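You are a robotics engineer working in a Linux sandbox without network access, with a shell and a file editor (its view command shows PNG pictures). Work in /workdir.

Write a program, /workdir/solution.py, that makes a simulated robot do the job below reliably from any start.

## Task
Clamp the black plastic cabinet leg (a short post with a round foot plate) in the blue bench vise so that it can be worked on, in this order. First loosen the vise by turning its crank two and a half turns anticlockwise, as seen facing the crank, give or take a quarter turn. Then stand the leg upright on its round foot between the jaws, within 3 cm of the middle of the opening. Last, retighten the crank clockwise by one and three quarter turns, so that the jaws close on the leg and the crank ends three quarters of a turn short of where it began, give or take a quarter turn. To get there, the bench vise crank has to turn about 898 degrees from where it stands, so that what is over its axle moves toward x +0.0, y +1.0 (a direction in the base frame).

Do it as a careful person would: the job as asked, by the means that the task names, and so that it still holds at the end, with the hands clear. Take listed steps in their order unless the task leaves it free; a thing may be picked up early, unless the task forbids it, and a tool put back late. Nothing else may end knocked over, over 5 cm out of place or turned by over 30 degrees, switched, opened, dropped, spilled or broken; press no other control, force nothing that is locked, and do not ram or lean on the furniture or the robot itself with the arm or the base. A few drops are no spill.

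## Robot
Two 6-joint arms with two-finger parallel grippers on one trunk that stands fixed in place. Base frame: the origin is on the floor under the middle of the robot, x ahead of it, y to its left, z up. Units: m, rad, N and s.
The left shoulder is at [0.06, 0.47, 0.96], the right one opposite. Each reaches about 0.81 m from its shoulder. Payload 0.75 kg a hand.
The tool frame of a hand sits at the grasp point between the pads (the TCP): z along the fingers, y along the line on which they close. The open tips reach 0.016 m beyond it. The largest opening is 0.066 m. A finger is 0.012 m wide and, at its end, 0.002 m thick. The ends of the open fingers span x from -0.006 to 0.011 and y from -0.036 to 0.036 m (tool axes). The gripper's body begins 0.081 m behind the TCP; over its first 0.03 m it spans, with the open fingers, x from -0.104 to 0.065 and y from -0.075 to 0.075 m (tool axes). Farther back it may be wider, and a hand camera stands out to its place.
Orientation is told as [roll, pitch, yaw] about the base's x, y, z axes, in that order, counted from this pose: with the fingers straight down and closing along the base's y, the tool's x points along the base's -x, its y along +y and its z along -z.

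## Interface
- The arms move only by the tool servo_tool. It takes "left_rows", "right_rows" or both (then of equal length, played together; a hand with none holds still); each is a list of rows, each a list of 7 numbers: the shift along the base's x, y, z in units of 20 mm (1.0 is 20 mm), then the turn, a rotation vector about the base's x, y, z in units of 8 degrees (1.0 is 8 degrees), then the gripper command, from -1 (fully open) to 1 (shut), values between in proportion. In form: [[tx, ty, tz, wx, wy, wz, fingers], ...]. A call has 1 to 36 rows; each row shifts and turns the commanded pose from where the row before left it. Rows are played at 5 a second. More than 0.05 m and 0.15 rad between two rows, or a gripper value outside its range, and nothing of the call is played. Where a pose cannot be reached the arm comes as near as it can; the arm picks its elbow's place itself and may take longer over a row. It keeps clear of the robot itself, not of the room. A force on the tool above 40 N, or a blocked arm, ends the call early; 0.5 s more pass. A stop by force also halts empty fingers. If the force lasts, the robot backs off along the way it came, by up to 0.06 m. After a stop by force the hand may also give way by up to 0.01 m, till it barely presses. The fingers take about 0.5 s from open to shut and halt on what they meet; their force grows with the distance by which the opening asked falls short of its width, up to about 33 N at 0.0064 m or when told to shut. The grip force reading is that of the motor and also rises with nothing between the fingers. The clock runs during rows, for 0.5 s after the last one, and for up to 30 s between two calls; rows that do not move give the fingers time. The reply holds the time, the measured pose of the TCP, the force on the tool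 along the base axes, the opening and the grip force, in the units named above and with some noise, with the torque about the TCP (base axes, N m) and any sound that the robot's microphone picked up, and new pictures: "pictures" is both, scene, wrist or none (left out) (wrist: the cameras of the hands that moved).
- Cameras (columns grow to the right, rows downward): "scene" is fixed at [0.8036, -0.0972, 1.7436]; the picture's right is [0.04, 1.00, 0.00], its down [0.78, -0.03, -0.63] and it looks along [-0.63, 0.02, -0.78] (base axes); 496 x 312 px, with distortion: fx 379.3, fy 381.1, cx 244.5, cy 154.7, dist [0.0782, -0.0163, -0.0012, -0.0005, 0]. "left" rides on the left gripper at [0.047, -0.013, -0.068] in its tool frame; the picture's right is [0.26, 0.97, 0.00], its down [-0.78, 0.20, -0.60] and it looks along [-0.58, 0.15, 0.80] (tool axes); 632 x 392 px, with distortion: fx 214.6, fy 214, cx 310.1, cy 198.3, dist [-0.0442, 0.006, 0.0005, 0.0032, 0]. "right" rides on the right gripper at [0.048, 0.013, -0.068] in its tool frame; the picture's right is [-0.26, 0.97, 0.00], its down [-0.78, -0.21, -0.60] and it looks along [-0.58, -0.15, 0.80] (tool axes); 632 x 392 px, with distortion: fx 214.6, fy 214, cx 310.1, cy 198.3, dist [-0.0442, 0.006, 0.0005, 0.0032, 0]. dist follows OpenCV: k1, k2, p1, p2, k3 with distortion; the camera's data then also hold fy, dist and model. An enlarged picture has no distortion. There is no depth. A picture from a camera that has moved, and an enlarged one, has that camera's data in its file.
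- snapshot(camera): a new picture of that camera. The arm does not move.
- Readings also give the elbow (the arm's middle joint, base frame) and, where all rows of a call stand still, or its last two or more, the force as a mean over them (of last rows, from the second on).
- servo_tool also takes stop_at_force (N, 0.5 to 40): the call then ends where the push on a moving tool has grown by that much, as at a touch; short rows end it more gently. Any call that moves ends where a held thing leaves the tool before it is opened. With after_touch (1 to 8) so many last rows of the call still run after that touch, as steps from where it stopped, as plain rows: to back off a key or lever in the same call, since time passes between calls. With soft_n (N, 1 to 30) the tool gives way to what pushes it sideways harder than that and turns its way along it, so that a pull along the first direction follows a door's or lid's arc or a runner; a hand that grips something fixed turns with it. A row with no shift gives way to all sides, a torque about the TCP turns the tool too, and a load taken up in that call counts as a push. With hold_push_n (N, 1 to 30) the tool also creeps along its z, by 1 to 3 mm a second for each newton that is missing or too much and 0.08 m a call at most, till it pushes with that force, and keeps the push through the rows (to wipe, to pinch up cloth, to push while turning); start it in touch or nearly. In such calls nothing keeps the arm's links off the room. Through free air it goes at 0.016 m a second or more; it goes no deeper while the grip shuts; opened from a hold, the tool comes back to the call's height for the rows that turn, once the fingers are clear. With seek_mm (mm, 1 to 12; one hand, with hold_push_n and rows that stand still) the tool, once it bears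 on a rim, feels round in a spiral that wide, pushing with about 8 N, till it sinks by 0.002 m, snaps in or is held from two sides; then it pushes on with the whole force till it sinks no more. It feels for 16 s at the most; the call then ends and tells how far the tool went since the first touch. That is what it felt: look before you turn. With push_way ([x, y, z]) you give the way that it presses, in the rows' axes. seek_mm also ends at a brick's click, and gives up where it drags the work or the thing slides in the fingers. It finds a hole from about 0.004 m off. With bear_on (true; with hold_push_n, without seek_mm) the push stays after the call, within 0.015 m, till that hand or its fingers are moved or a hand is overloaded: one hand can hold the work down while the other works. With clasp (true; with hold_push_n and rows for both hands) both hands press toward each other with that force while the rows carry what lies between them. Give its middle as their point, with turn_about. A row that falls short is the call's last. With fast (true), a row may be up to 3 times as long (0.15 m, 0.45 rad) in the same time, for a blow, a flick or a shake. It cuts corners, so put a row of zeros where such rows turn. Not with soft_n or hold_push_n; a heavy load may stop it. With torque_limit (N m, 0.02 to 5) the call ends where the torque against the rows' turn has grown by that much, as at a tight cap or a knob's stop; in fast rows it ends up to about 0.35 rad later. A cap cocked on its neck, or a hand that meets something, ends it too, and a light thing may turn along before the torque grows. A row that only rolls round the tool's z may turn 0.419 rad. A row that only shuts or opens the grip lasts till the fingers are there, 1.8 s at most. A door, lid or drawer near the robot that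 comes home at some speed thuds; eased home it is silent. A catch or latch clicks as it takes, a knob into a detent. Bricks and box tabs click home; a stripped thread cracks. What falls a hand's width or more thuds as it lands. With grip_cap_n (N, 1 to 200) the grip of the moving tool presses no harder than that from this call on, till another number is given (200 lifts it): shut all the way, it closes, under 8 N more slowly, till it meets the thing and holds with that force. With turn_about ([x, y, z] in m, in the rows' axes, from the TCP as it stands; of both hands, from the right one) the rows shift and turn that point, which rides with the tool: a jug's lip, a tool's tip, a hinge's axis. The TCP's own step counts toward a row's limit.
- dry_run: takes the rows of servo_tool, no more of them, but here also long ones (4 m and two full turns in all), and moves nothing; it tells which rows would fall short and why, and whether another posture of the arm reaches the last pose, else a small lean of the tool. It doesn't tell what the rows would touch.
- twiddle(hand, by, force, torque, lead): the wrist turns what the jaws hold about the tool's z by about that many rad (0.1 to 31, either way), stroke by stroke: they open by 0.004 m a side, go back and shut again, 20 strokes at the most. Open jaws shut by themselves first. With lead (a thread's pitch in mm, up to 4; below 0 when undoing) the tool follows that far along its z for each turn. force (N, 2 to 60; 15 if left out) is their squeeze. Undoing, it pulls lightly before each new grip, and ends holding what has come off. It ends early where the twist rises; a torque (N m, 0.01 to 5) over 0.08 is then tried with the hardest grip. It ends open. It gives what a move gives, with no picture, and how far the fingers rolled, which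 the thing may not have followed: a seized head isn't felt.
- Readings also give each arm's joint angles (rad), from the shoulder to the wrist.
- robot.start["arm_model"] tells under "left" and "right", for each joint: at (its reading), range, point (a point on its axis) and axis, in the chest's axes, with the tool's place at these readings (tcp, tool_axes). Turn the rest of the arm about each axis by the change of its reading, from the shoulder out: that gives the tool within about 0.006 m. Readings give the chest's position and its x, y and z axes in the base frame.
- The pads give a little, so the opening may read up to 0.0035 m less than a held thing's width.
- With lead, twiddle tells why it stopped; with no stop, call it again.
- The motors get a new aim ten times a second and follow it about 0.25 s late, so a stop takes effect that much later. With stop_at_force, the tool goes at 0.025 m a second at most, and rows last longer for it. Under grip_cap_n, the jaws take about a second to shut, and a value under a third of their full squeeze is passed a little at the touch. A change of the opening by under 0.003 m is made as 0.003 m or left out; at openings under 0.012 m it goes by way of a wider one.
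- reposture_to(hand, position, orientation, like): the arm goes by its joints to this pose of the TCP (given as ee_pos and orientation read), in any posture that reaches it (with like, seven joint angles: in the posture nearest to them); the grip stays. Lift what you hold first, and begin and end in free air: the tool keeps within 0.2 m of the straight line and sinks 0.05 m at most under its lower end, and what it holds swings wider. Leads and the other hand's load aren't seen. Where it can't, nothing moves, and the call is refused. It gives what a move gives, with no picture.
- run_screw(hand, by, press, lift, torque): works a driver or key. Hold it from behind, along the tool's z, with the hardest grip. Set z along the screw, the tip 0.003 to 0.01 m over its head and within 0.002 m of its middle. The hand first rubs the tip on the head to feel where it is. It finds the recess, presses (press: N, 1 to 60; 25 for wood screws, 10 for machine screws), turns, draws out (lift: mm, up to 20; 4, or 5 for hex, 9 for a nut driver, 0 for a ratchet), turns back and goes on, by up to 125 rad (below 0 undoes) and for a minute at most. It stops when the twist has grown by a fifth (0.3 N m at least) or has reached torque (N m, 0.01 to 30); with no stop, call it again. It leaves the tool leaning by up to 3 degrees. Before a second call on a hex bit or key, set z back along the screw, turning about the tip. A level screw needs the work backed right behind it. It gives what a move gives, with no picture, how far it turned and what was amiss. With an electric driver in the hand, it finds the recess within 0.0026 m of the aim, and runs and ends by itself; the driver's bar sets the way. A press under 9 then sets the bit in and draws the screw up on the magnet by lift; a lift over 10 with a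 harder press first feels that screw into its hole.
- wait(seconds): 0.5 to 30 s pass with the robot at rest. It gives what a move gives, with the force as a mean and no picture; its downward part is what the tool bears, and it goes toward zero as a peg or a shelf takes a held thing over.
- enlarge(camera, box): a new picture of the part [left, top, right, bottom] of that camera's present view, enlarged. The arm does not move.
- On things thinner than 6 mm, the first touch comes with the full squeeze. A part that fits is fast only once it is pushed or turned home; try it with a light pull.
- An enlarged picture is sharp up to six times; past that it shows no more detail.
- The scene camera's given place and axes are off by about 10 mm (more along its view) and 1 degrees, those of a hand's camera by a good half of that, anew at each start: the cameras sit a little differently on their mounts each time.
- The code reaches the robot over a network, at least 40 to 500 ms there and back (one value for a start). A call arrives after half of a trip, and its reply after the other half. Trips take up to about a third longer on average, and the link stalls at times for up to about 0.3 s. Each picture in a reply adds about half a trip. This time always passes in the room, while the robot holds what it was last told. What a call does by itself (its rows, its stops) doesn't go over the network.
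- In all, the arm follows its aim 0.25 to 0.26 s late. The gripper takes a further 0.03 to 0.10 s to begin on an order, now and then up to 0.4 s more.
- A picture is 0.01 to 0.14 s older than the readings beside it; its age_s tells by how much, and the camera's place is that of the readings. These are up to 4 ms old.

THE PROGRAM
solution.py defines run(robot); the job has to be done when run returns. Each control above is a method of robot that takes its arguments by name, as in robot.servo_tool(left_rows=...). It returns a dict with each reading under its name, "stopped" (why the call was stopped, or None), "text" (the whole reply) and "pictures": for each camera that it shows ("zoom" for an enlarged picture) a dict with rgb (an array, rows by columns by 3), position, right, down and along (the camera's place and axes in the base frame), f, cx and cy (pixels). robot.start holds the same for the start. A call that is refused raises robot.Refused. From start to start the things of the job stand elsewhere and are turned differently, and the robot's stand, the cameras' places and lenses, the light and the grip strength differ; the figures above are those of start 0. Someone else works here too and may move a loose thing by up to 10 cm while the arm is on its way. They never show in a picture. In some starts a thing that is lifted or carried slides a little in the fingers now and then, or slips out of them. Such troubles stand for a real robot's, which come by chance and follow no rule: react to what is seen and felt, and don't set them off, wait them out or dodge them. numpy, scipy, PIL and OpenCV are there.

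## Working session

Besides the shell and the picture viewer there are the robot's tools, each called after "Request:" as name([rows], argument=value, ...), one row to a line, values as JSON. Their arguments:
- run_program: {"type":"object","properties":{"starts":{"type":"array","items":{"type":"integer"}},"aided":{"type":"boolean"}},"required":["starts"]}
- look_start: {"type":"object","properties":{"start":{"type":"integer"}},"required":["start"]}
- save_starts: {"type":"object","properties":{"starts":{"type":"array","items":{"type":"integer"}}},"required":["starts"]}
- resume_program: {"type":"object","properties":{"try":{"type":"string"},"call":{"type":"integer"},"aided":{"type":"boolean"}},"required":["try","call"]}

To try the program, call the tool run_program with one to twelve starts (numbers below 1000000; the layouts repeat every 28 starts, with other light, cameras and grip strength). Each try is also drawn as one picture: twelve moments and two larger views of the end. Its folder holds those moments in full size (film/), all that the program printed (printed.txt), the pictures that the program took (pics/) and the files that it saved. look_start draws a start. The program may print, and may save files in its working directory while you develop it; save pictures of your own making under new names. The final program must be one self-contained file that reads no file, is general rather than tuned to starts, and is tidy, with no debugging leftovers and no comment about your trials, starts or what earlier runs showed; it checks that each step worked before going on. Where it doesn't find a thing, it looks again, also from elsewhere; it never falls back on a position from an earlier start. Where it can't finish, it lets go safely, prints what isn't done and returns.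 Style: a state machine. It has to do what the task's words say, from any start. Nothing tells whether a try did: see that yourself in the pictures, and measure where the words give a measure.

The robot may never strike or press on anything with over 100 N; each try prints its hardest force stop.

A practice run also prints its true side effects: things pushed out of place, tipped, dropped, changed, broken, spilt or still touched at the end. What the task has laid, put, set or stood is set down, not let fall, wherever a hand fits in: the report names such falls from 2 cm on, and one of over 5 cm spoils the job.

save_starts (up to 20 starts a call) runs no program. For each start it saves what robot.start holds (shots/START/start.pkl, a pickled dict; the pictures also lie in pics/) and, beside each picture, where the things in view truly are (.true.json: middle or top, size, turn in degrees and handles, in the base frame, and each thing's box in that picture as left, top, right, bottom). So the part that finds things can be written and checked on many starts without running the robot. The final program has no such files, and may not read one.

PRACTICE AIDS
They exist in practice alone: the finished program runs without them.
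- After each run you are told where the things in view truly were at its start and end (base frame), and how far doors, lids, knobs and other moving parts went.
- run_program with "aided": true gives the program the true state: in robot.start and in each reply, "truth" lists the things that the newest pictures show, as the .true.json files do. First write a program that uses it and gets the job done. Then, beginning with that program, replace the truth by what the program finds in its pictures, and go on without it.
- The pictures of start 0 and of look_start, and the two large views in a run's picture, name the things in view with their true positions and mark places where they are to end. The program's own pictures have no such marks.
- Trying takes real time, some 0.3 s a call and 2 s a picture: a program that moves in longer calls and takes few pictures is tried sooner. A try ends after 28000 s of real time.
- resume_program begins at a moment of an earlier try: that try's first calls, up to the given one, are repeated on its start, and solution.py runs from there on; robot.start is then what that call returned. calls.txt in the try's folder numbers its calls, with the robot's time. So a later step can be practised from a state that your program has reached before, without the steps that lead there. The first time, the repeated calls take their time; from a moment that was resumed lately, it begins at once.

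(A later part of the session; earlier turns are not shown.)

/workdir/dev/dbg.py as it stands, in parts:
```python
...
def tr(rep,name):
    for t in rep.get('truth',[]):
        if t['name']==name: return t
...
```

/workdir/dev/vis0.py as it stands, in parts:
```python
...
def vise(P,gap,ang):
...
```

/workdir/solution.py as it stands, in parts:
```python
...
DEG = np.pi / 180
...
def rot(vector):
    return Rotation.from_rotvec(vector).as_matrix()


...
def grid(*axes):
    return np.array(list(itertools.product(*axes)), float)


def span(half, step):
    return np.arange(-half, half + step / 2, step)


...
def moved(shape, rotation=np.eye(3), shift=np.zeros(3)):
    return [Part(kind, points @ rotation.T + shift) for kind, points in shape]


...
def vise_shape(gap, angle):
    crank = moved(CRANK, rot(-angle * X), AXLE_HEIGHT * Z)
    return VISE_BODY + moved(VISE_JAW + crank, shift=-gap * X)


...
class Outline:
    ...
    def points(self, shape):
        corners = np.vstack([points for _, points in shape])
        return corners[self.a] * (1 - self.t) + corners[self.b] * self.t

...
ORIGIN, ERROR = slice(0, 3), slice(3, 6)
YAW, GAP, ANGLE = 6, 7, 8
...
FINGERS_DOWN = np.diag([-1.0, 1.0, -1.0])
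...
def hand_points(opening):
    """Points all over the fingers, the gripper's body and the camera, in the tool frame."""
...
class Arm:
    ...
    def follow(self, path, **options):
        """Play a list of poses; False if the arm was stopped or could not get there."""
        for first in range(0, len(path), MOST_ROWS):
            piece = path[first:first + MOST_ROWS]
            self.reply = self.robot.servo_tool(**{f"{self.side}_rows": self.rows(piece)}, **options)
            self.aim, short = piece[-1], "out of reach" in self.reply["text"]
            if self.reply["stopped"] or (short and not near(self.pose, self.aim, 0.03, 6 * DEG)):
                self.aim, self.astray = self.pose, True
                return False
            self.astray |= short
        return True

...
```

Request:
run_program(starts=[1150,1153,1156,1159,1162,1165], aided=true)

```text
start 1150: the program ran to its end; ended at 634 s after 348 calls; force stops 0; side effects: none; picture: runs/028_start1150/film.png
truly, at the start (base frame, m): bench vise crank middle [0.313, 0.272, 0.899], turned to 3378.0 degrees (shut 0.0, open 4200.0); cabinet leg middle [0.501, 0.109, 0.927], turned 167.0 degrees; bench vise throat top [0.48, 0.3, 0.94], turned -90.0 degrees; bench vise jaw middle [0.456, 0.3, 0.953], slid to 0.0563 (shut 0.0, open 0.07); staple gun lever middle [0.492, -0.275, 1.006], turned to -0.0 degrees (shut 0.0, open 19.0); staple gun middle [0.49, -0.29, 0.932], turned -98.0 degrees; brad nailer trigger middle [0.62, -0.628, 0.91], slid to -0.0 (shut 0.0, open 0.008); brad nailer middle [0.649, -0.642, 0.91], turned -90.0 degrees
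truly, at the end (base frame, m): bench vise crank middle [0.309, 0.341, 0.92], turned to 3136.8 degrees (shut 0.0, open 4200.0); cabinet leg middle [0.506, 0.317, 0.988], turned 113.0 degrees; bench vise throat top [0.48, 0.3, 0.94], turned -90.0 degrees; bench vise jaw middle [0.452, 0.3, 0.953], slid to 0.0523 (shut 0.0, open 0.07); staple gun lever middle [0.492, -0.275, 1.006], turned to -0.0 degrees (shut 0.0, open 19.0); staple gun middle [0.49, -0.29, 0.932], turned -98.0 degrees; brad nailer trigger middle [0.62, -0.628, 0.91], slid to -0.0 (shut 0.0, open 0.008); brad nailer middle [0.649, -0.642, 0.91], turned -90.0 degrees
truly, parts that move: bench vise crank turns from 0 (shut) to 4200 (open) degrees: 3378 at the start, 2476.7 to 3378.1 on the way, 3136.8 at the end; bench vise jaw slides from 0 (shut) to 70 (open) mm: 56.3 at the start, 41.3 to 56.3 on the way, 52.3 at the end; staple gun lever turns from 0 (shut) to 19 (open) degrees: -0 at the start, -0 to -0 on the way, -0 at the end; brad nailer trigger slides from 0 (shut) to 8 (open) mm: -0 at the start, -0 to -0 on the way, -0 at the end; laser measure switch slides from 0 (shut) to 14 (open) mm: 0 at the start, 0 to 0 on the way, 0 at the end; laser measure measure key slides from 0 (shut) to 3 (open) mm: -0 at the start, -0 to -0 on the way, -0 at the end; line laser switch slides from 0 (shut) to 14 (open) mm: -0 at the start, -0 to -0 on the way, -0 at the end; hinge borer feed lever turns from 0 (shut) to 60 (open) degrees: -0 at the start, -0 to -0 on the way, -0 at the end
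Done: the leg is clamped upright in the vise.

start 1153: the program ran to its end; ended at 1188 s after 712 calls; force stops 3, the hardest at 40 N; side effects: none; picture: runs/028_start1153/film.png
truly, at the start (base frame, m): bench vise crank middle [0.363, 0.172, 0.899], turned to 3378.0 degrees (shut 0.0, open 4200.0); cabinet leg middle [0.55, -0.036, 0.927], turned -174.0 degrees; bench vise throat top [0.53, 0.2, 0.94], turned -90.0 degrees; staple gun lever middle [0.542, -0.375, 1.006], turned to -0.0 degrees (shut 0.0, open 19.0); staple gun middle [0.54, -0.39, 0.932], turned -98.0 degrees; bench vise jaw middle [0.506, 0.2, 0.953], slid to 0.0563 (shut 0.0, open 0.07)
truly, at the end (base frame, m): bench vise crank middle [0.359, 0.241, 0.92], turned to 3136.7 degrees (shut 0.0, open 4200.0); cabinet leg middle [0.556, 0.202, 0.988], turned -157.0 degrees; staple gun lever middle [0.542, -0.375, 1.006], turned to -0.0 degrees (shut 0.0, open 19.0); bench vise jaw middle [0.502, 0.2, 0.953], slid to 0.0523 (shut 0.0, open 0.07); staple gun middle [0.54, -0.39, 0.932], turned -98.0 degrees
truly, parts that move: bench vise crank turns from 0 (shut) to 4200 (open) degrees: 3378 at the start, 2476.4 to 3378 on the way, 3136.7 at the end; staple gun lever turns from 0 (shut) to 19 (open) degrees: -0 at the start, -0 to -0 on the way, -0 at the end; bench vise jaw slides from 0 (shut) to 70 (open) mm: 56.3 at the start, 41.3 to 56.3 on the way, 52.3 at the end; hinge borer feed lever turns from 0 (shut) to 60 (open) degrees: -0 at the start, -0 to -0 on the way, -0 at the end; hinge borer switch slides from 0 (shut) to 14 (open) mm: -0 at the start, -0 to -0 on the way, -0 at the end; hinge borer quill slides from 0 (shut) to 60 (open) mm: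 -0 at the start, -0 to -0 on the way, -0 at the end; laser measure switch slides from 0 (shut) to 14 (open) mm: 0 at the start, 0 to 0 on the way, 0 at the end; laser measure measure key slides from 0 (shut) to 3 (open) mm: -0 at the start, -0 to -0 on the way, -0 at the end
Done: the leg is clamped upright in the vise.

start 1156: the program ran to its end; ended at 810 s after 345 calls; force stops 0; side effects: leveller on the floor; leveller was dropped, not set down; picture: runs/028_start1156/film.png
truly, at the start (base frame, m): bench vise crank middle [0.313, 0.222, 0.899], turned to 3378.0 degrees (shut 0.0, open 4200.0); cabinet leg middle [0.512, 0.078, 0.927], turned -154.0 degrees; bench vise throat top [0.48, 0.25, 0.94], turned -90.0 degrees; staple gun lever middle [0.492, -0.325, 1.006], turned to -0.0 degrees (shut 0.0, open 19.0); bench vise jaw middle [0.456, 0.25, 0.953], slid to 0.0563 (shut 0.0, open 0.07); staple gun middle [0.49, -0.34, 0.932], turned -98.0 degrees; hinge borer switch middle [0.664, 0.7, 1.143], slid to -0.0 (shut 0.0, open 0.014); hinge borer quill middle [0.73, 0.68, 1.105], slid to -0.0 (shut 0.0, open 0.06); hinge borer bit middle [0.73, 0.68, 1.012], turned to 0.0 degrees (shut 0.0, open 360.0)
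truly, at the end (base frame, m): bench vise crank middle [0.298, 0.276, 0.963], turned to 2481.4 degrees (shut 0.0, open 4200.0); cabinet leg middle [0.234, 0.191, 0.021], turned 137.0 degrees; bench vise throat top [0.48, 0.25, 0.94], turned -90.0 degrees; bench vise jaw middle [0.441, 0.25, 0.953], slid to 0.0414 (shut 0.0, open 0.07); staple gun lever middle [0.492, -0.325, 1.006], turned to -0.0 degrees (shut 0.0, open 19.0); staple gun middle [0.49, -0.34, 0.932], turned -98.0 degrees
truly, parts that move: bench vise crank turns from 0 (shut) to 4200 (open) degrees: 3378 at the start, 2481.4 to 3378.8 on the way, 2481.4 at the end; staple gun lever turns from 0 (shut) to 19 (open) degrees: -0 at the start, -0 to -0 on the way, -0 at the end; bench vise jaw slides from 0 (shut) to 70 (open) mm: 56.3 at the start, 41.4 to 56.3 on the way, 41.4 at the end; hinge borer switch slides from 0 (shut) to 14 (open) mm: -0 at the start, -0 to -0 on the way, -0 at the end; hinge borer quill slides from 0 (shut) to 60 (open) mm: -0 at the start, -0 to -0 on the way, -0 at the end; hinge borer bit turns from 0 (shut) to 360 (open) degrees: 0 at the start, 0 to 0 on the way, 0 at the end; laser measure switch slides from 0 (shut) to 14 (open) mm: 0 at the start, 0 to 0 on the way, 0 at the end; laser measure measure key slides from 0 (shut) to 3 (open) mm: -0 at the start, -0 to -0 on the way, -0 at the end
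Not done: standing the leg in it, retightening it (the leg is nowhere to be seen).

start 1159: the program ran to its end; ended at 634 s after 313 calls; force stops 0; side effects: leveller was dropped, not set down; picture: runs/028_start1159/film.png
truly, at the start (base frame, m): bench vise crank middle [0.363, 0.222, 0.899], turned to 3378.0 degrees (shut 0.0, open 4200.0); cabinet leg middle [0.567, 0.031, 0.927], turned -82.0 degrees; bench vise throat top [0.53, 0.25, 0.94], turned -90.0 degrees; bench vise jaw middle [0.506, 0.25, 0.953], slid to 0.0563 (shut 0.0, open 0.07); staple gun lever middle [0.542, -0.325, 1.006], turned to -0.0 degrees (shut 0.0, open 19.0); staple gun middle [0.54, -0.34, 0.932], turned -98.0 degrees
truly, at the end (base frame, m): bench vise crank middle [0.348, 0.277, 0.962], turned to 2479.4 degrees (shut 0.0, open 4200.0); cabinet leg middle [0.53, 0.262, 0.998], turned -102.0 degrees; bench vise throat top [0.53, 0.25, 0.94], turned -90.0 degrees; bench vise jaw middle [0.491, 0.25, 0.953], slid to 0.0413 (shut 0.0, open 0.07); staple gun lever middle [0.542, -0.325, 1.006], turned to -0.0 degrees (shut 0.0, open 19.0); staple gun middle [0.54, -0.34, 0.932], turned -98.0 degrees
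truly, parts that move: bench vise crank turns from 0 (shut) to 4200 (open) degrees: 3378 at the start, 2479.4 to 3378 on the way, 2479.4 at the end; bench vise jaw slides from 0 (shut) to 70 (open) mm: 56.3 at the start, 41.3 to 56.3 on the way, 41.3 at the end; staple gun lever turns from 0 (shut) to 19 (open) degrees: -0 at the start, -0 to -0 on the way, -0 at the end; hinge borer quill slides from 0 (shut) to 60 (open) mm: -0 at the start, -0 to -0 on the way, -0 at the end; hinge borer bit turns from 0 (shut) to 360 (open) degrees: 0 at the start, 0 to 0 on the way, 0 at the end; laser measure switch slides from 0 (shut) to 14 (open) mm: 0 at the start, 0 to 0 on the way, 0 at the end; laser measure measure key slides from 0 (shut) to 3 (open) mm: -0 at the start, -0 to -0 on the way, -0 at the end; line laser switch slides from 0 (shut) to 14 (open) mm: -0 at the start, -0 to -0 on the way, -0 at the end
Not done: standing the leg in it, retightening it (the leg is nowhere to be seen).

start 1162: the program ran to its end; ended at 907 s after 629 calls; force stops 0; side effects: none; picture: runs/028_start1162/film.png
truly, at the start (base frame, m): bench vise crank middle [0.313, 0.222, 0.899], turned to 3378.0 degrees (shut 0.0, open 4200.0); cabinet leg middle [0.505, 0.051, 0.927], turned -84.0 degrees; bench vise throat top [0.48, 0.25, 0.94], turned -90.0 degrees; bench vise jaw middle [0.456, 0.25, 0.953], slid to 0.0563 (shut 0.0, open 0.07); staple gun lever middle [0.492, -0.325, 1.006], turned to -0.0 degrees (shut 0.0, open 19.0); staple gun middle [0.49, -0.34, 0.932], turned -98.0 degrees; hinge borer feed lever middle [0.648, 0.605, 1.224], turned to -0.0 degrees (shut 0.0, open 60.0)
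truly, at the end (base frame, m): bench vise crank middle [0.309, 0.291, 0.92], turned to 3135.9 degrees (shut 0.0, open 4200.0); cabinet leg middle [0.506, 0.252, 0.988], turned -113.0 degrees; bench vise throat top [0.48, 0.25, 0.94], turned -90.0 degrees; bench vise jaw middle [0.452, 0.25, 0.953], slid to 0.0523 (shut 0.0, open 0.07); staple gun lever middle [0.492, -0.325, 1.006], turned to -0.0 degrees (shut 0.0, open 19.0); staple gun middle [0.49, -0.34, 0.932], turned -98.0 degrees; hinge borer feed lever middle [0.648, 0.605, 1.224], turned to -0.0 degrees (shut 0.0, open 60.0)
truly, parts that move: bench vise crank turns from 0 (shut) to 4200 (open) degrees: 3378 at the start, 2478.5 to 3379.8 on the way, 3135.9 at the end; bench vise jaw slides from 0 (shut) to 70 (open) mm: 56.3 at the start, 41.3 to 56.3 on the way, 52.3 at the end; staple gun lever turns from 0 (shut) to 19 (open) degrees: -0 at the start, -0 to -0 on the way, -0 at the end; hinge borer feed lever turns from 0 (shut) to 60 (open) degrees: -0 at the start, -0 to -0 on the way, -0 at the end; laser measure switch slides from 0 (shut) to 14 (open) mm: 0 at the start, 0 to 0 on the way, 0 at the end; laser measure measure key slides from 0 (shut) to 3 (open) mm: -0 at the start, -0 to -0 on the way, -0 at the end; line laser switch slides from 0 (shut) to 14 (open) mm: -0 at the start, -0 to -0 on the way, -0 at the end; hinge borer quill slides from 0 (shut) to 60 (open) mm: -0 at the start, -0 to -0 on the way, -0 at the end
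Done: the leg is clamped upright in the vise.

start 1165: the program ran to its end; ended at 687 s after 324 calls; force stops 0; side effects: leveller was dropped, not set down; picture: runs/028_start1165/film.png
truly, at the start (base frame, m): bench vise crank middle [0.363, 0.172, 0.899], turned to 3378.0 degrees (shut 0.0, open 4200.0); cabinet leg middle [0.525, -0.064, 0.927], turned 86.0 degrees; bench vise throat top [0.53, 0.2, 0.94], turned -90.0 degrees; staple gun lever middle [0.542, -0.375, 1.006], turned to -0.0 degrees (shut 0.0, open 19.0); staple gun middle [0.54, -0.39, 0.932], turned -98.0 degrees; bench vise jaw middle [0.506, 0.2, 0.953], slid to 0.0563 (shut 0.0, open 0.07)
truly, at the end (base frame, m): bench vise crank middle [0.348, 0.227, 0.962], turned to 2480.5 degrees (shut 0.0, open 4200.0); cabinet leg middle [0.529, 0.213, 1.0], turned -60.0 degrees; bench vise throat top [0.53, 0.2, 0.94], turned -90.0 degrees; staple gun lever middle [0.542, -0.375, 1.006], turned to -0.0 degrees (shut 0.0, open 19.0); staple gun middle [0.54, -0.39, 0.932], turned -98.0 degrees; bench vise jaw middle [0.491, 0.2, 0.953], slid to 0.0413 (shut 0.0, open 0.07)
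truly, parts that move: bench vise crank turns from 0 (shut) to 4200 (open) degrees: 3378 at the start, 2480.5 to 3379.9 on the way, 2480.5 at the end; staple gun lever turns from 0 (shut) to 19 (open) degrees: -0 at the start, -0 to -0 on the way, -0 at the end; bench vise jaw slides from 0 (shut) to 70 (open) mm: 56.3 at the start, 41.3 to 56.3 on the way, 41.3 at the end; hinge borer feed lever turns from 0 (shut) to 60 (open) degrees: -0 at the start, -0 to -0 on the way, -0 at the end; hinge borer switch slides from 0 (shut) to 14 (open) mm: -0 at the start, -0 to -0 on the way, -0 at the end; hinge borer quill slides from 0 (shut) to 60 (open) mm: -0 at the start, -0 to -0 on the way, -0 at the end; line laser switch slides from 0 (shut) to 14 (open) mm: -0 at the start, -0 to -0 on the way, -0 at the end; laser measure switch slides from 0 (shut) to 14 (open) mm: 0 at the start, 0 to 0 on the way, 0 at the end
Not done: standing the leg in it, retightening it (the leg is nowhere to be seen).
```

```bash
cd /workdir; for r in runs/028*; do echo $r $(grep STATE $r/out.txt | awk '{print $3}' | tr '\n' ' '); grep -E 'MARK|!!' $r/out.txt | cut -c1-160; done; for s in 1159 1165; do echo == $s; sed -n '/MARK dropped/,$p' runs/028_start$s/out.txt | grep -v '  vise' | cut -c1-200 | head -24; done
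```

```text
runs/028_start1150 calibrate find_vise read_crank loosen read_crank find_leg pick_leg place_leg give_leg_back check_leg read_crank tighten read_crank check_leg
[176] MARK stale [-35.8   0.8   0. ]
[200] MARK drop after 30
[211] MARK dropped [-23.6  12.6 198.9]
runs/028_start1153 calibrate find_vise read_crank loosen read_crank find_leg pick_leg find_leg pick_leg place_leg give_leg_back check_leg read_crank find_leg stage_leg find_leg stage_leg find_leg stage_leg find_leg stage_leg find_leg stage_leg find_leg pick_leg place_leg check_leg read_crank tighten read_crank check_leg
[162] MARK stale [-56.6  14.6   0. ]
[203] MARK drop after 9
[209] MARK dropped [ -38.9 -206.6  148.2]
[248] !! ['stopped in row 3 (left hand): the force on the tool passed its limit at 40 N (the readings are from after the stop); the commanded pose is now the me
[271] !! ['stopped in row 3 (left hand): the force on the tool passed its limit at 40 N (the readings are from after the stop); the commanded pose is now the me
[298] !! ['stopped in row 3 (left hand): the force on the tool passed its limit at 40 N (the readings are from after the stop); the commanded pose is now the me
runs/028_start1156 calibrate find_vise read_crank loosen read_crank find_leg pick_leg find_leg pick_leg place_leg give_leg_back check_leg read_crank find_leg change_hands calibrate find_leg change_hands find_leg change_hands find_leg
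[172] MARK stale [-48.5 -28.6   0. ]
[212] MARK drop after 15
[220] MARK dropped [ -50.7 -116.4  218.5]
runs/028_start1159 calibrate find_vise read_crank loosen read_crank find_leg pick_leg find_leg pick_leg place_leg give_leg_back check_leg read_crank find_leg stage_leg change_hands calibrate find_leg change_hands find_leg change_hands find_leg
[165] MARK stale [-31.  -44.8   0. ]
[196] MARK drop after 30
[207] MARK dropped [-25.9  16.4 203.6]
runs/028_start1162 calibrate find_vise read_crank loosen read_crank find_leg pick_leg find_leg pick_leg place_leg give_leg_back check_leg read_crank find_leg stage_leg find_leg stage_leg find_leg pick_leg place_leg check_leg read_crank tighten read_crank check_leg
[168] MARK stale [-85.5 -37.2   0. ]
[223] MARK drop after 22
[231] MARK dropped [-36.9  -3.5 220.8]
runs/028_start1165 calibrate find_vise read_crank loosen read_crank find_leg pick_leg find_leg pick_leg place_leg give_leg_back check_leg read_crank find_leg change_hands calibrate find_leg change_hands find_leg change_hands find_leg
[162] MARK stale [-28.   61.9   0. ]
[195] MARK drop after 30
[206] MARK dropped [-23.7  11.7 215.2]
== 1159
[207] MARK dropped [-25.9  16.4 203.6]
[210] STATE give_leg_back
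[213] STATE check_leg
[216]  leg check [ 23.9  12.7 -11.4] e [ 1.  -2.8 -0.3] lean [-0.9  0.1] sup 0.10 98 ([0.53, 0.262, 0.998], 60)
[219]  leg check [ 22.4  -1.5 -11.3] e [ 0.7 -2.5 -0.8] lean [ 0.2 -0.1] sup 0.16 68 ([0.53, 0.262, 0.998], 60)
[222]  leg check [ 22.1   9.9 -12.3] e [ 0.8 -1.7 -1.1] lean [-1.1 -0.2] sup 0.13 68 ([0.53, 0.262, 0.998], 60)
[222] STATE read_crank
[225] crank 40 0.54 0.25
[225] STATE find_leg
[226]  leg scene None ([0.53, 0.262, 0.998], 60)
[229]  leg scan None ([0.53, 0.262, 0.998], 60)
[232]  leg scan None ([0.53, 0.262, 0.998], 60)
[235]  leg scan None ([0.53, 0.262, 0.998], 60)
[238]  leg scan None ([0.53, 0.262, 0.998], 60)
[241]  leg scan [ 187.7 -351.1  -92.9] e [ 1.3 -0.9 -1.7] lean [91.4  1.1] sup 0.72 39 ([0.53, 0.262, 0.998], 60)
[241] STATE stage_leg
[241] grasps 0
[241] STATE change_hands
[242] STATE calibrate
[242] STATE find_leg
[243]  leg scene None ([0.53, 0.262, 0.998], 60)
[246]  leg scan None ([0.53, 0.262, 0.998], 60)
[249]  leg scan None ([0.53, 0.262, 0.998], 60)
[252]  leg scan None ([0.53, 0.262, 0.998], 60)
== 1165
[206] MARK dropped [-23.7  11.7 215.2]
[212] STATE give_leg_back
[215] STATE check_leg
[218]  leg check [ 19.9  -9.4 -16.4] e [-1.   0.8  0.5] lean [-0. -1.] sup 0.14 84 ([0.529, 0.213, 1.0], 69)
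[221]  leg check [ 24.7  -4.4 -13.4] e [-1.6  0.8  0.6] lean [-0.3  0.7] sup 0.16 73 ([0.529, 0.213, 1.0], 69)
[224]  leg check [ 20.6   1.6 -13.8] e [-1.2  0.9  0.4] lean [ 1.  -1.1] sup 0.12 51 ([0.529, 0.213, 1.0], 69)
[224] STATE read_crank
[227] crank 40 0.46 0.21
[227] STATE find_leg
[228]  leg scene None ([0.529, 0.213, 1.0], 69)
[231]  leg scan None ([0.529, 0.213, 1.0], 69)
[234]  leg scan None ([0.529, 0.213, 1.0], 69)
[237]  leg scan None ([0.529, 0.213, 1.0], 69)
[240]  leg scan None ([0.529, 0.213, 1.0], 69)
[243]  leg scan None ([0.529, 0.213, 1.0], 69)
[246]  leg scan None ([0.529, 0.213, 1.0], 69)
[249]  leg scan None ([0.529, 0.213, 1.0], 69)
[252]  leg scan None ([0.529, 0.213, 1.0], 69)
[252] STATE change_hands
[253] STATE calibrate
[253] STATE find_leg
[254]  leg scene None ([0.529, 0.213, 1.0], 69)
[257]  leg scan None ([0.529, 0.213, 1.0], 69)
[260]  leg scan None ([0.529, 0.213, 1.0], 69)
```

View /workdir/runs/028_start1159/film.png

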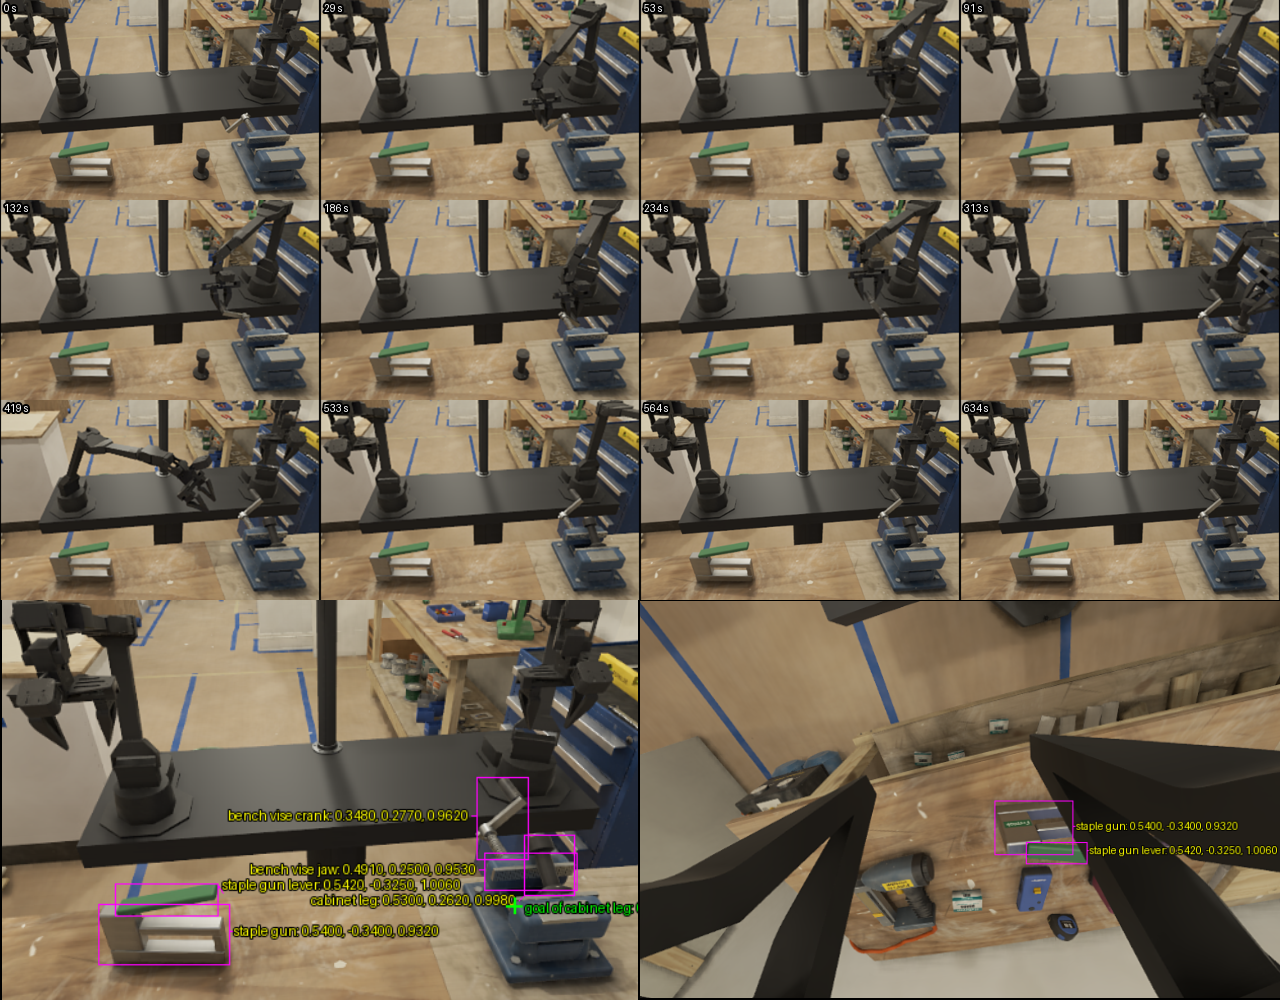

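```bash
cd /workdir; for s in 1153 1162; do echo == $s; sed -n '/MARK dropped/,/STATE pick_leg/p' runs/028_start$s/out.txt | grep -v -E '  vise|leg check' | cut -c1-180 | head -62; done; cat dev/t10.py; cat dev/t5.py
```

```text
== 1153
[209] MARK dropped [ -38.9 -206.6  148.2]
[211] gate 0.04 [-1.3 -1.8  4.4] [ 0.   0.  31.9] true [ -54.5 -117.   -84.5] tilt 94 yaw 13.0 w 0.0 F [ -8.   6. -10.]
[211] STATE give_leg_back
[213] STATE check_leg
[222] STATE read_crank
[225] crank 44 0.51 0.23
[225] STATE find_leg
[226]  leg scene [-12.6   7.3  -2.1] e [-0.2 -0.1 -0.1] lean [-32.5 -88.3] sup 0.69 29 ([0.496, 0.083, 0.903], 94)
[229]  leg scan [ 0.7  6.4 -2.7] e [ 1.4 -4.4 -0.8] lean [-38.  -85.9] sup 0.93 56 ([0.496, 0.083, 0.903], 94)
[229] STATE stage_leg
[237] grasps 8
[238] stage left 46.00 [38.  -3.8] -1.00 [558.7 395.  902.3] [-1.  -0.  -0.1] [ 0.6  0.2 -0.8]
[241]  leg near [ 4.7 15.5 -4.5] e [ 1.3 -4.4 -1.2] lean [-35.5 -87.6] sup 0.84 114 ([0.496, 0.083, 0.903], 94)
[244]  leg near [ 4.7 15.6 -4.7] e [ 1.3 -4.4 -1.2] lean [-35.2 -87.9] sup 0.88 121 ([0.496, 0.083, 0.903], 94)
[248] !! ['stopped in row 3 (left hand): the force on the tool passed its limit at 40 N (the readings are from after the stop); the commanded pose is now the measured one']
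[249] STATE find_leg
[250]  leg scene [-14.   14.2  -1.2] e [0.1 0.  0.2] lean [-33.9 -87. ] sup 0.71 28 ([0.496, 0.083, 0.903], 94)
[253] anchor [  3.1  -1.5 -15. ]
[255]  leg scan [-1.1  1.7 -1. ] e [ 1.9 -4.2 -1.4] lean [-41.7 -84.3] sup 0.81 47 ([0.496, 0.083, 0.903], 94)
[255] STATE stage_leg
[263] grasps 7
[264] stage left 46.00 [38.  -4.4] -1.00 [557.7 393.2 904.1] [-1.  -0.  -0.1] [ 0.6  0.2 -0.8]
[267]  leg near [ 4.8 15.1 -4.5] e [ 1.7 -4.5 -2.1] lean [-37.1 -86.8] sup 0.87 98 ([0.496, 0.083, 0.903], 94)
[269]  leg near [ 4.7 15.1 -4.8] e [ 1.7 -4.5 -2.1] lean [-36.6 -87.1] sup 0.86 108 ([0.496, 0.083, 0.903], 94)
[271] !! ['stopped in row 3 (left hand): the force on the tool passed its limit at 40 N (the readings are from after the stop); the commanded pose is now the measured one']
[272] STATE find_leg
[273]  leg scene [-11.8  13.9  -1.4] e [ 0.1 -0.   0.2] lean [-33.9 -87.2] sup 0.75 28 ([0.496, 0.083, 0.903], 94)
[276] anchor [  3.   -1.4 -14.7]
[278]  leg scan [-2.1  3.4  0.5] e [ 3.1 -3.8 -0.8] lean [-41.  -83.3] sup 0.84 55 ([0.496, 0.083, 0.903], 94)
[278] STATE stage_leg
[288] grasps 9
[289] stage left 46.00 [38.  -4.3] -1.00 [557.  393.6 906. ] [-1.  0. -0.] [ 0.6  0.2 -0.8]
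[292]  leg near [ 4.7 16.9 -4.5] e [ 2.8 -4.1 -1.6] lean [-36.  -86.6] sup 0.90 106 ([0.496, 0.083, 0.903], 94)
[295]  leg near [ 4.9 16.3 -4.8] e [ 2.9 -4.1 -1.6] lean [-35.3 -86.9] sup 0.93 119 ([0.496, 0.083, 0.903], 94)
[298] !! ['stopped in row 3 (left hand): the force on the tool passed its limit at 40 N (the readings are from after the stop); the commanded pose is now the measured one']
[299] STATE find_leg
[300]  leg scene [-16.1  16.4   0.5] e [0.3 0.1 0.1] lean [-30.  -88.9] sup 0.72 29 ([0.495, 0.087, 0.901], 94)
[303] anchor [  3.7  -1.8 -13.6]
[305]  leg scan [ 2.3  6.8 -1. ] e [ 1.9 -5.  -1.2] lean [-31.8 -88.4] sup 0.90 49 ([0.495, 0.087, 0.901], 94)
[305] STATE stage_leg
[313] grasps 8
[314] stage left 46.00 [30.  14.9] -1.00 [560.1 395.9 903.7] [-1.  -0.  -0.1] [ 0.4  0.3 -0.9]
[317]  leg near [ 2.9 11.6 -3.6] e [ 1.8 -5.1 -1.4] lean [-29.6 -89.7] sup 0.89 116 ([0.495, 0.087, 0.901], 94)
[321]  leg near [ 2.9 11.8 -4. ] e [ 1.8 -5.1 -1.4] lean [-29.3 -89.8] sup 0.82 125 ([0.495, 0.087, 0.901], 94)
[324]  leg near [ 2.5 11.9 -4.4] e [ 1.7 -5.1 -1.3] lean [-29.3 -90.6] sup 0.70 152 ([0.495, 0.087, 0.901], 94)
[329]  leg held [ 4.6  9.7 -2.7] e [ 1.  -5.4 -1.9] lean [-77.7 -85. ] sup 0.93 115 ([0.441, 0.136, 1.09], 113)
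[338] put [ 3.3 -1.  -4.5] true [-32.5 185.  -85.5] tilt 94 yaw 11.0 w 20.6 F [ 2. -3. 16.]
[341] STATE find_leg
[342]  leg scene [-21.4  12.1   1. ] e [0.  0.1 0.1] lean [ -0.6 -92.7] sup 0.97 33 ([0.518, 0.387, 0.901], 94)
[345]  leg scan [ 1.4  0.4 -2.2] e [ 4.5 -2.8 -0.8] lean [ -3.3 -94.2] sup 0.89 53 ([0.518, 0.387, 0.901], 94)
[345] STATE stage_leg
[475] grasps 97
[476] stage left 81.00 [38.   8.6] -1.00 [496.9   9.  877.4] [0. 0. 1.] [ 0.7 -0.3 -0.7]
[479]  leg near [ 1.1 15.5 -4.1] e [ 4.2 -3.1 -1.5] lean [ -0.1 -94.4] sup 0.95 85 ([0.518, 0.387, 0.901], 94)
[481]  leg near [ 2.1 16.1 -3.8] e [ 4.2 -3.  -1.5] lean [  0.6 -94.6] sup 0.97 87 ([0.518, 0.387, 0.901], 94)
[484]  leg near [ 2.  15.7 -3.5] e [ 4.3 -3.  -1.6] lean [  1.2 -94.8] sup 0.78 87 ([0.518, 0.387, 0.901], 94)
[489]  leg held [ 1.7  4.5 -5.1] e [ 3.1 -3.2 -4.1] lean [ -25.4 -100.7] sup 0.97 58 ([0.524, 0.39, 1.107], 103)
[498] put [ 1.4 -1.1 -2.7] true [ -65.5 -212.   -59.5] tilt 1 yaw 4.0 w 36.0 F [ 0. -4.  9.]
[502] STATE find_leg
[503]  leg scene [-14.1  11.5   0.5] e [-0.   0.1 -0.1] lean [0. 0.] sup 0.72 24 ([0.484, -0.013, 0.927], 0)
[506]  leg scan [-1.9  3.8  2.3] e [ 2.8 -3.7 -0.9] lean [0. 0.] sup 1.00 52 ([0.484, -0.013, 0.927], 0)
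[506] STATE pick_leg
== 1162
[231] MARK dropped [-36.9  -3.5 220.8]
[233] STATE give_leg_back
[235] STATE check_leg
[244] STATE read_crank
[247] crank 44 0.50 0.25
[247] STATE find_leg
[248]  leg scene [ -7.  -12.4   0.1] e [-0.1 -0.1 -0. ] lean [94.1 -0.7] sup 0.80 24 ([0.622, 0.09, 0.901], 94)
[251]  leg scan [4.1 8.1 0.1] e [-2.4  0.8 -0.2] lean [94.3  1.2] sup 0.72 57 ([0.622, 0.09, 0.901], 94)
[251] STATE stage_leg
[252] grasps 1
[254] stage left 46.00 [46.   6.2] 1.00 [488.1 416.8 903.7] [-0.9  0.5 -0.1] [-0.3 -0.7 -0.7]
[257]  leg near [ 5.4 -1.8  4.1] e [-2.3  0.9  0.2] lean [91.7 -3.3] sup 0.69 130 ([0.622, 0.09, 0.901], 94)
[263]  leg near [ 3.9 -2.8  3.9] e [-2.4  0.8  0.2] lean [92.9 -1.3] sup 0.68 176 ([0.622, 0.09, 0.901], 94)
[266]  leg near [ 3.2 -3.7  3.1] e [-2.3  0.8  0.3] lean [92.6 -1. ] sup 0.68 222 ([0.625, 0.09, 0.901], 94)
[270]  leg held [ 1.1 -2.  -5.4] e [-2.6  0.6 -0.4] lean [15.2 25.6] sup 0.78 124 ([0.481, 0.183, 1.084], 30)
[280] put [-2.9 -1.6 -2.8] true [-49.5 195.  -85.5] tilt 94 yaw 8.0 w 21.3 F [-5.  3. 20.]
[284] STATE find_leg
[285]  leg scene [-11.5 -16.3   0.2] e [-0. -0. -0.] lean [-46.5 -81.6] sup 0.76 20 ([0.452, 0.446, 0.901], 94)
[288]  leg scan [-0.9  6.8 -3.1] e [-2.9 -1.2 -0. ] lean [-45.  -83.7] sup 0.98 57 ([0.452, 0.446, 0.901], 94)
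[288] STATE stage_leg
[402] grasps 106
[403] stage left 81.00 [ 38.  -23.2] -1.00 [467.6  67.5 875.8] [0. 0. 1.] [ 0.7 -0.2 -0.7]
[406]  leg near [ -2.6 -11.5  -4.1] e [-2.8 -1.4  0.7] lean [-46.7 -81.4] sup 0.89 83 ([0.452, 0.446, 0.901], 94)
[409]  leg near [ -1.6 -11.   -4.2] e [-2.8 -1.4  0.7] lean [-46.9 -81.3] sup 0.92 98 ([0.452, 0.446, 0.901], 94)
[415]  leg near [ -0.8 -11.6  -2.4] e [-2.8 -1.2  0.8] lean [-47.4 -81.5] sup 0.78 96 ([0.452, 0.446, 0.901], 94)
[420]  leg held [ 1.1  0.6 -3.9] e [-1.2 -2.6  4.1] lean [   2.3 -104.7] sup 0.96 78 ([0.455, 0.45, 1.113], 104)
[428] put [-2.3 -0.5  6.2] true [ -38.5 -178.   -59.5] tilt 1 yaw 1.0 w 36.0 F [-3.  2. 10.]
[431] STATE find_leg
[432]  leg scene [ -7.8 -14.3   0.6] e [-0.  -0.1  0. ] lean [0. 0.] sup 0.84 21 ([0.462, 0.072, 0.927], 0)
[435]  leg scan None ([0.462, 0.072, 0.927], 0)
[438]  leg scan [ 6.3  5.2 -3.4] e [-3.4 -0.3  0.4] lean [0. 0.] sup 0.97 58 ([0.462, 0.072, 0.927], 0)
[438] STATE pick_leg
from t1 import *
L=pickle.load(open(f'runs/{sys.argv[1]}/log.pkl','rb'))
m,_=mnt(L[0]); ims=[]
for i in map(int,sys.argv[2:]):
    v=handview(L[i],m); ims.append(draw(V,v,None,1.3,str(i)))
mont(ims,2)
from dbg import *
L=pickle.load(open(f'runs/{sys.argv[1]}/log.pkl','rb'))
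for a in sys.argv[2:]:
  a,b=map(int,a.split('-'))
  for i in range(a,b+1):
    r=L[i]; c=tr(r,'bench vise crank')
    if 'left_ee_pos' not in r: continue
    print(i,r['call'][:5],len(r['args'].get('left_rows',[])),'p',(np.array(r['left_ee_pos'])*1000).round(),'o',np.degrees(r['left_orientation']).round(1),'F',np.round(r['left_wrist_force']),'T',np.round(r['left_torque'],1),'w',round(r['left_gripper_width']*1000,1),c and (round(3378-c['now']-138),(np.array(c['handles'][0])*1000).round()),np.degrees(r['left_joint angles']).round() if len(sys.argv)<4 else '')
  print()
```

```bash
cd /workdir; export OMP_NUM_THREADS=1 OPENBLAS_NUM_THREADS=1; python dev/t5.py 028_start1153 241-249 | cut -c1-200; python dev/t10.py 028_start1153 241 244
```

```text
241 servo 2 p [461.  94. 949.] o [ 12.8 -31.5 -30.1] F [ 2. -2.  6.] T [0.2 0.3 0.2] w 36.0 (764, array([301., 255., 988.])) [ 51.  25.   0.  83. -30.  51.  40.]
242 servo 5 p [478. 102. 923.] o [ 12.7 -30.7 -27.6] F [-12.  13.   1.] T [0.2 0.2 0.2] w 36.0 (764, array([301., 255., 988.])) [ 49.  28.   0.  82. -31.  49.  41.]
243 servo 3 p [482. 100. 928.] o [ 12.1 -31.8 -26.8] F [-13.  13.   0.] T [0.3 0.1 0.2] w 36.0 (764, array([301., 255., 988.])) [ 49.  28.   0.  82. -31.  49.  42.]
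244 servo 2 p [482. 100. 928.] o [ 12.1 -31.9 -26.8] F [-12.  11.   0.] T [0.3 0.1 0.2] w 36.0 (764, array([301., 255., 988.])) [ 49.  28.   0.  82. -31.  49.  42.]
245 servo 6 p [499.  97. 904.] o [ 11.4 -32.1 -25.8] F [-17.  14.   5.] T [ 0.3 -0.2  0.6] w 36.0 (764, array([301., 255., 988.])) [ 48.  32.   0.  79. -31.  47.  43.]
246 servo 3 p [500.  96. 904.] o [ 11.2 -32.3 -25.7] F [-23.  17.   9.] T [ 0.3 -1.   0.8] w 36.0 (764, array([301., 255., 988.])) [ 48.  32.   0.  79. -31.  47.  43.]
247 servo 3 p [500.  96. 904.] o [ 11.1 -32.2 -25.6] F [-29.  18.  13.] T [ 0.3 -1.6  1.2] w 36.0 (764, array([301., 255., 988.])) [ 48.  32.   0.  79. -31.  47.  43.]
248 servo 3 p [500.  96. 905.] o [ 10.9 -32.3 -25.2] F [-2.  0.  2.] T [ 0.1 -0.5  0.1] w 36.0 (764, array([301., 255., 988.])) [ 48.  32.   0.  79. -31.  47.  43.]
249 servo 16 p [ 442.  135. 1104.] o [ -0.4 -43.7 -40.9] F [ 13. -13.   6.] T [0.2 0.2 0. ] w 36.0 (764, array([301., 255., 988.])) [41.  2.  0. 90.  0. 45. -0.]
```

View /workdir/v/a.png

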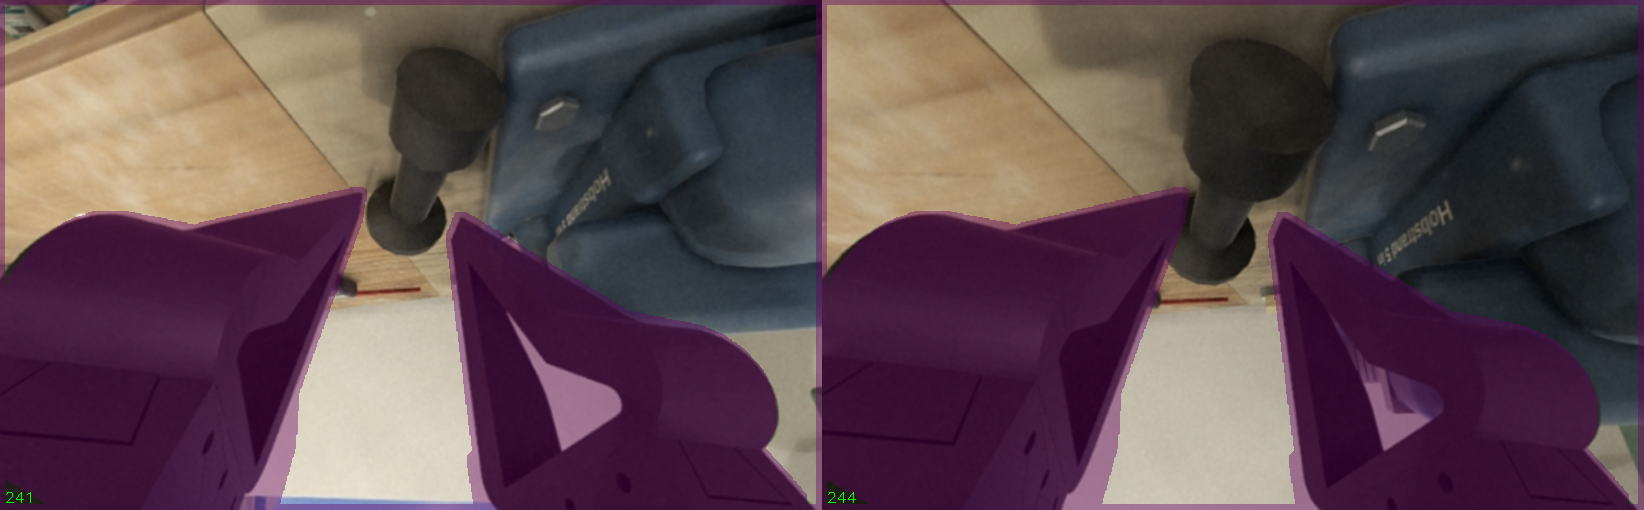

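```bash
cd /workdir; export OMP_NUM_THREADS=1 OPENBLAS_NUM_THREADS=1; cat dev/dbg.py | head -30; cat > dev/t16.py <<'E'
import sys,glob,re,pickle,numpy as np
sys.path.insert(0,'/workdir')
from solution import *
def dense(opening):
    b=grid(np.linspace(-0.104,0.065,43),span(0.075,0.004),(-0.081,-0.091,-0.101,-0.111))
    return np.vstack([hand_points(opening),b])
def clearance(points,shape):
    d=[]
    for _,c in shape:
        pl=ConvexHull(c).equations
        close=points[((points>c.min(0)-0.04)&(points<c.max(0)+0.04)).all(1)]
        d.append((close@pl[:,:3].T+pl[:,3]).max(1).min() if len(close) else 0.04)
    return min(d),int(np.argmin(d))
for run in sorted(sum([glob.glob(f'runs/{p}*') for p in sys.argv[1:]],[])):
    L=pickle.load(open(run+'/log.pkl','rb')); txt=open(run+'/out.txt').read().split('\n')
    t=tr(L[0],'bench vise jaw')
    if not t: continue
    O=np.array(t['centre'])+[0.0735,0,-0.073]
    state=None; vise=None; out={}; marks={}
    for l in txt:
        m=re.match(r'\[(\d+)\] (.*)',l)
        if m: marks.setdefault(int(m[1]),[]).append(m[2])
    for i,r in enumerate(L):
        cur=state
        for l in marks.get(i,[]):
            if l.startswith('STATE'): state=l.split()[1]
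            if l.startswith(' vise'):
                n=[float(x) for x in re.findall(r'-?\d+\.?\d*',l)]
                if n[9]>0.5: vise=np.r_[O+np.array(n[:3])/1000,np.array(n[3:7])*DEG,n[7]/1000,n[8]*DEG]
            if l.startswith('grasp '): out.setdefault('g',[]).append(l[6:])
        if cur in('pick_leg','stage_leg') and r['call']=='servo_tool' and 'left_rows' in r['args']:
            ax=Rotation.from_euler('xyz',r['left_orientation']).as_matrix()@FINGERS_DOWN
            pts=r['left_ee_pos']+dense(r['left_gripper_width'])@(rot(vise[ERROR])@ax).T
            c=clearance(pts,moved(vise_shape(vise[GAP],vise[ANGLE]),rot(vise[YAW]*Z),vise[ORIGIN]))
            F=np.linalg.norm(r['left_wrist_force'])
            o=out.setdefault(cur,[1,0,0,0]); 
            if c[0]<o[0]: o[0],o[1],o[3]=c[0],c[1],i
            o[2]=max(o[2],F)
    if any(v[0]<0.025 for k,v in out.items() if k!='g'):
        print(run[5:],int(run.split('start')[1])%28,{k:(v if k=='g' else (round(v[0]*1000,1),v[1],round(v[2]),v[3])) for k,v in out.items()})
E
python dev/t16.py 025 027 028 026 2>&1 | sed 's/np.float64//g'
```

```text
import sys,pickle,json,glob; sys.path.insert(0,'/workdir/dev')
import numpy as np,cv2
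np.set_printoptions(suppress=True,linewidth=200)
def tr(rep,name):
    for t in rep.get('truth',[]):
        if t['name']==name: return t
def shot(i):
    s=pickle.load(open(f'/workdir/shots/{i}/start.pkl','rb')); s['truth']=json.load(open(f'/workdir/shots/{i}/pics/000_scene.true.json'))['things']; return s
def draw(V,view,shape,z=1,txt=''):
    im=cv2.resize(view.colour[...,::-1].clip(0,255).astype(np.uint8),None,fx=z,fy=z,interpolation=cv2.INTER_CUBIC)
    fr=cv2.resize(view.free,None,fx=z,fy=z)<0.5; im[fr]=im[fr]*0.6+np.array([40,0,40])
    if shape:
        o=V.Outline(view,shape,3)
        for u,l in zip(o.pixels,o.inner): cv2.circle(im,tuple(np.round((u+.5)*z-.5).astype(int).tolist()),1 if z>1.5 else 0,{'blue':(0,0,255),'dark':(0,255,255)}.get(l,(0,255,0)),-1)
    cv2.putText(im,txt,(4,im.shape[0]-8),0,0.5,(0,255,0),1)
    return im
def mont(ims,n,out='/workdir/v/a.png',f=1):
    h=max(i.shape[0] for i in ims); w=max(i.shape[1] for i in ims); T=[]
    for i in ims:
        t=np.zeros((h,w,3),np.uint8); t[:i.shape[0],:i.shape[1]]=i; T.append(t)
    while len(T)%n: T.append(np.zeros((h,w,3),np.uint8))
    cv2.imwrite(out,cv2.resize(np.vstack([np.hstack(T[i:i+n]) for i in range(0,len(T),n)]),None,fx=f,fy=f,interpolation=cv2.INTER_AREA))
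025_start1008 0 {'g': ['20 5 0.08 True'], 'pick_leg': ((10.1), 12, 23, 195)}
025_start1017 9 {'g': ['20 -32 0.08 True'], 'pick_leg': ((8.8), 12, 26, 178)}
025_start1020 12 {'g': ['20 -10 0.08 True'], 'pick_leg': ((9.2), 10, 25, 187)}
025_start1027 19 {'g': ['20 -51 0.09 True'], 'pick_leg': ((1.8), 10, 23, 201)}
025_start1032 24 {'g': ['20 -46 0.09 False'], 'pick_leg': ((8.2), 12, 24, 177)}
025_start1034 26 {'g': ['55 -48 0.08 True'], 'pick_leg': ((17.6), 12, 32, 167)}
025_start1035 27 {'g': ['20 -68 0.09 True'], 'pick_leg': ((0.0), 10, 23, 181)}
026_start114 2 {'stage_leg': ((6.6), 0, 24, 69), 'pick_leg': (40.0, 0, 18, 93)}
027_start1126 6 {'g': ['20 -53 81.00 True'], 'pick_leg': ((19.5), 12, 17, 178)}
027_start1131 11 {'g': ['40 -40 81.00 True'], 'pick_leg': ((17.2), 4, 28, 191)}
027_start1139 19 {'g': ['20 -51 88.00 True'], 'pick_leg': ((2.4), 10, 26, 200)}
027_start1142 22 {'g': ['40 -49 81.00 True'], 'pick_leg': ((22.5), 12, 29, 175)}
027_start1144 24 {'g': ['20 -61 88.00 True'], 'pick_leg': ((0.9), 10, 22, 194)}
027_start1147 27 {'g': ['20 -53 88.00 False'], 'pick_leg': ((7.5), 12, 16, 180)}
028_start1150 2 {'g': ['20 -42 81.00 True'], 'pick_leg': ((16.4), 12, 26, 197)}
028_start1153 5 {'g': ['35 -48 81.00 True', '50 -46 81.00 True', '30 -49 81.00 True'], 'pick_leg': ((10.4), 12, 34, 176), 'stage_leg': ((1.2), 0, 36, 270)}
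028_start1156 8 {'g': ['20 -46 81.00 True', '20 -41 81.00 True'], 'pick_leg': ((17.9), 12, 30, 212)}
028_start1159 11 {'g': ['45 -45 81.00 True', '40 -40 81.00 True'], 'pick_leg': ((16.9), 4, 29, 192)}
028_start1162 14 {'g': ['20 -51 81.00 True', '25 -43 81.00 True', '20 -44 81.00 True'], 'pick_leg': ((15.6), 4, 24, 221), 'stage_leg': ((24.8), 12, 31, 257)}
```

```bash
cd /workdir; export OMP_NUM_THREADS=1 OPENBLAS_NUM_THREADS=1; cat dev/t1.py | head -30; python dev/t10.py 028_start1162 435 438; cp v/a.png v/b.png;  python dev/t10.py 028_start1159 216 222; python - <<'E'
import cv2,numpy as np
cv2.imwrite('/workdir/v/c.png',cv2.resize(np.vstack([cv2.imread('/workdir/v/b.png'),cv2.imread('/workdir/v/a.png')]),None,fx=0.75,fy=0.75,interpolation=cv2.INTER_AREA))
E
```

```text
from dbg import *
import types,time
V=types.ModuleType('V'); exec(open('dev/p1_vision.py').read()+open('dev/p2_find.py').read(),V.__dict__); globals().update({k:v for k,v in V.__dict__.items() if k[0]!='_'})
from base import rot_of
def handview(r,mount,h='left'):
    v=View(r['pictures'][h]); R=rot_of(r[h+'_orientation']); p=np.array(r[h+'_ee_pos'])
    v.axes=R@mount.axes; v.place=p+R@mount.place; v.pivot=p
    v.cover(moved(finger_shape(r[h+'_gripper_width']),mount.axes.T,-mount.axes.T@mount.place),3); return v
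def mnt(s,h='left'): return fit_mount(View(s['pictures'][h]),np.array(s[h+'_ee_pos']),rot_of(s[h+'_orientation']),s[h+'_gripper_width'])
def fmt(f,O): return 'None' if f is None else f"{((f.state[:3]-O)*1000).round(0)} e{np.degrees(f.state[3:6]).round(1)} yaw {np.degrees(f.state[6]):.1f} gap {f.state[7]*1000:.1f} sup {f.support(least=90):.2f} n {len(f.hits)}"
if __name__=='__main__':
  for i in range(int(sys.argv[1]),int(sys.argv[2])):
    s=shot(i); O=np.array(tr(s,'bench vise throat')['top'])+[0.0495,0,-0.06]; t=time.time()
    m,sup=mnt(s); f1=scan_for_vise(View(s['pictures']['scene']),1*DEG); f2=scan_for_vise(handview(s,m),3*DEG)
    print(i,fmt(f1,O),'|',fmt(f2,O),round(time.time()-t))
```

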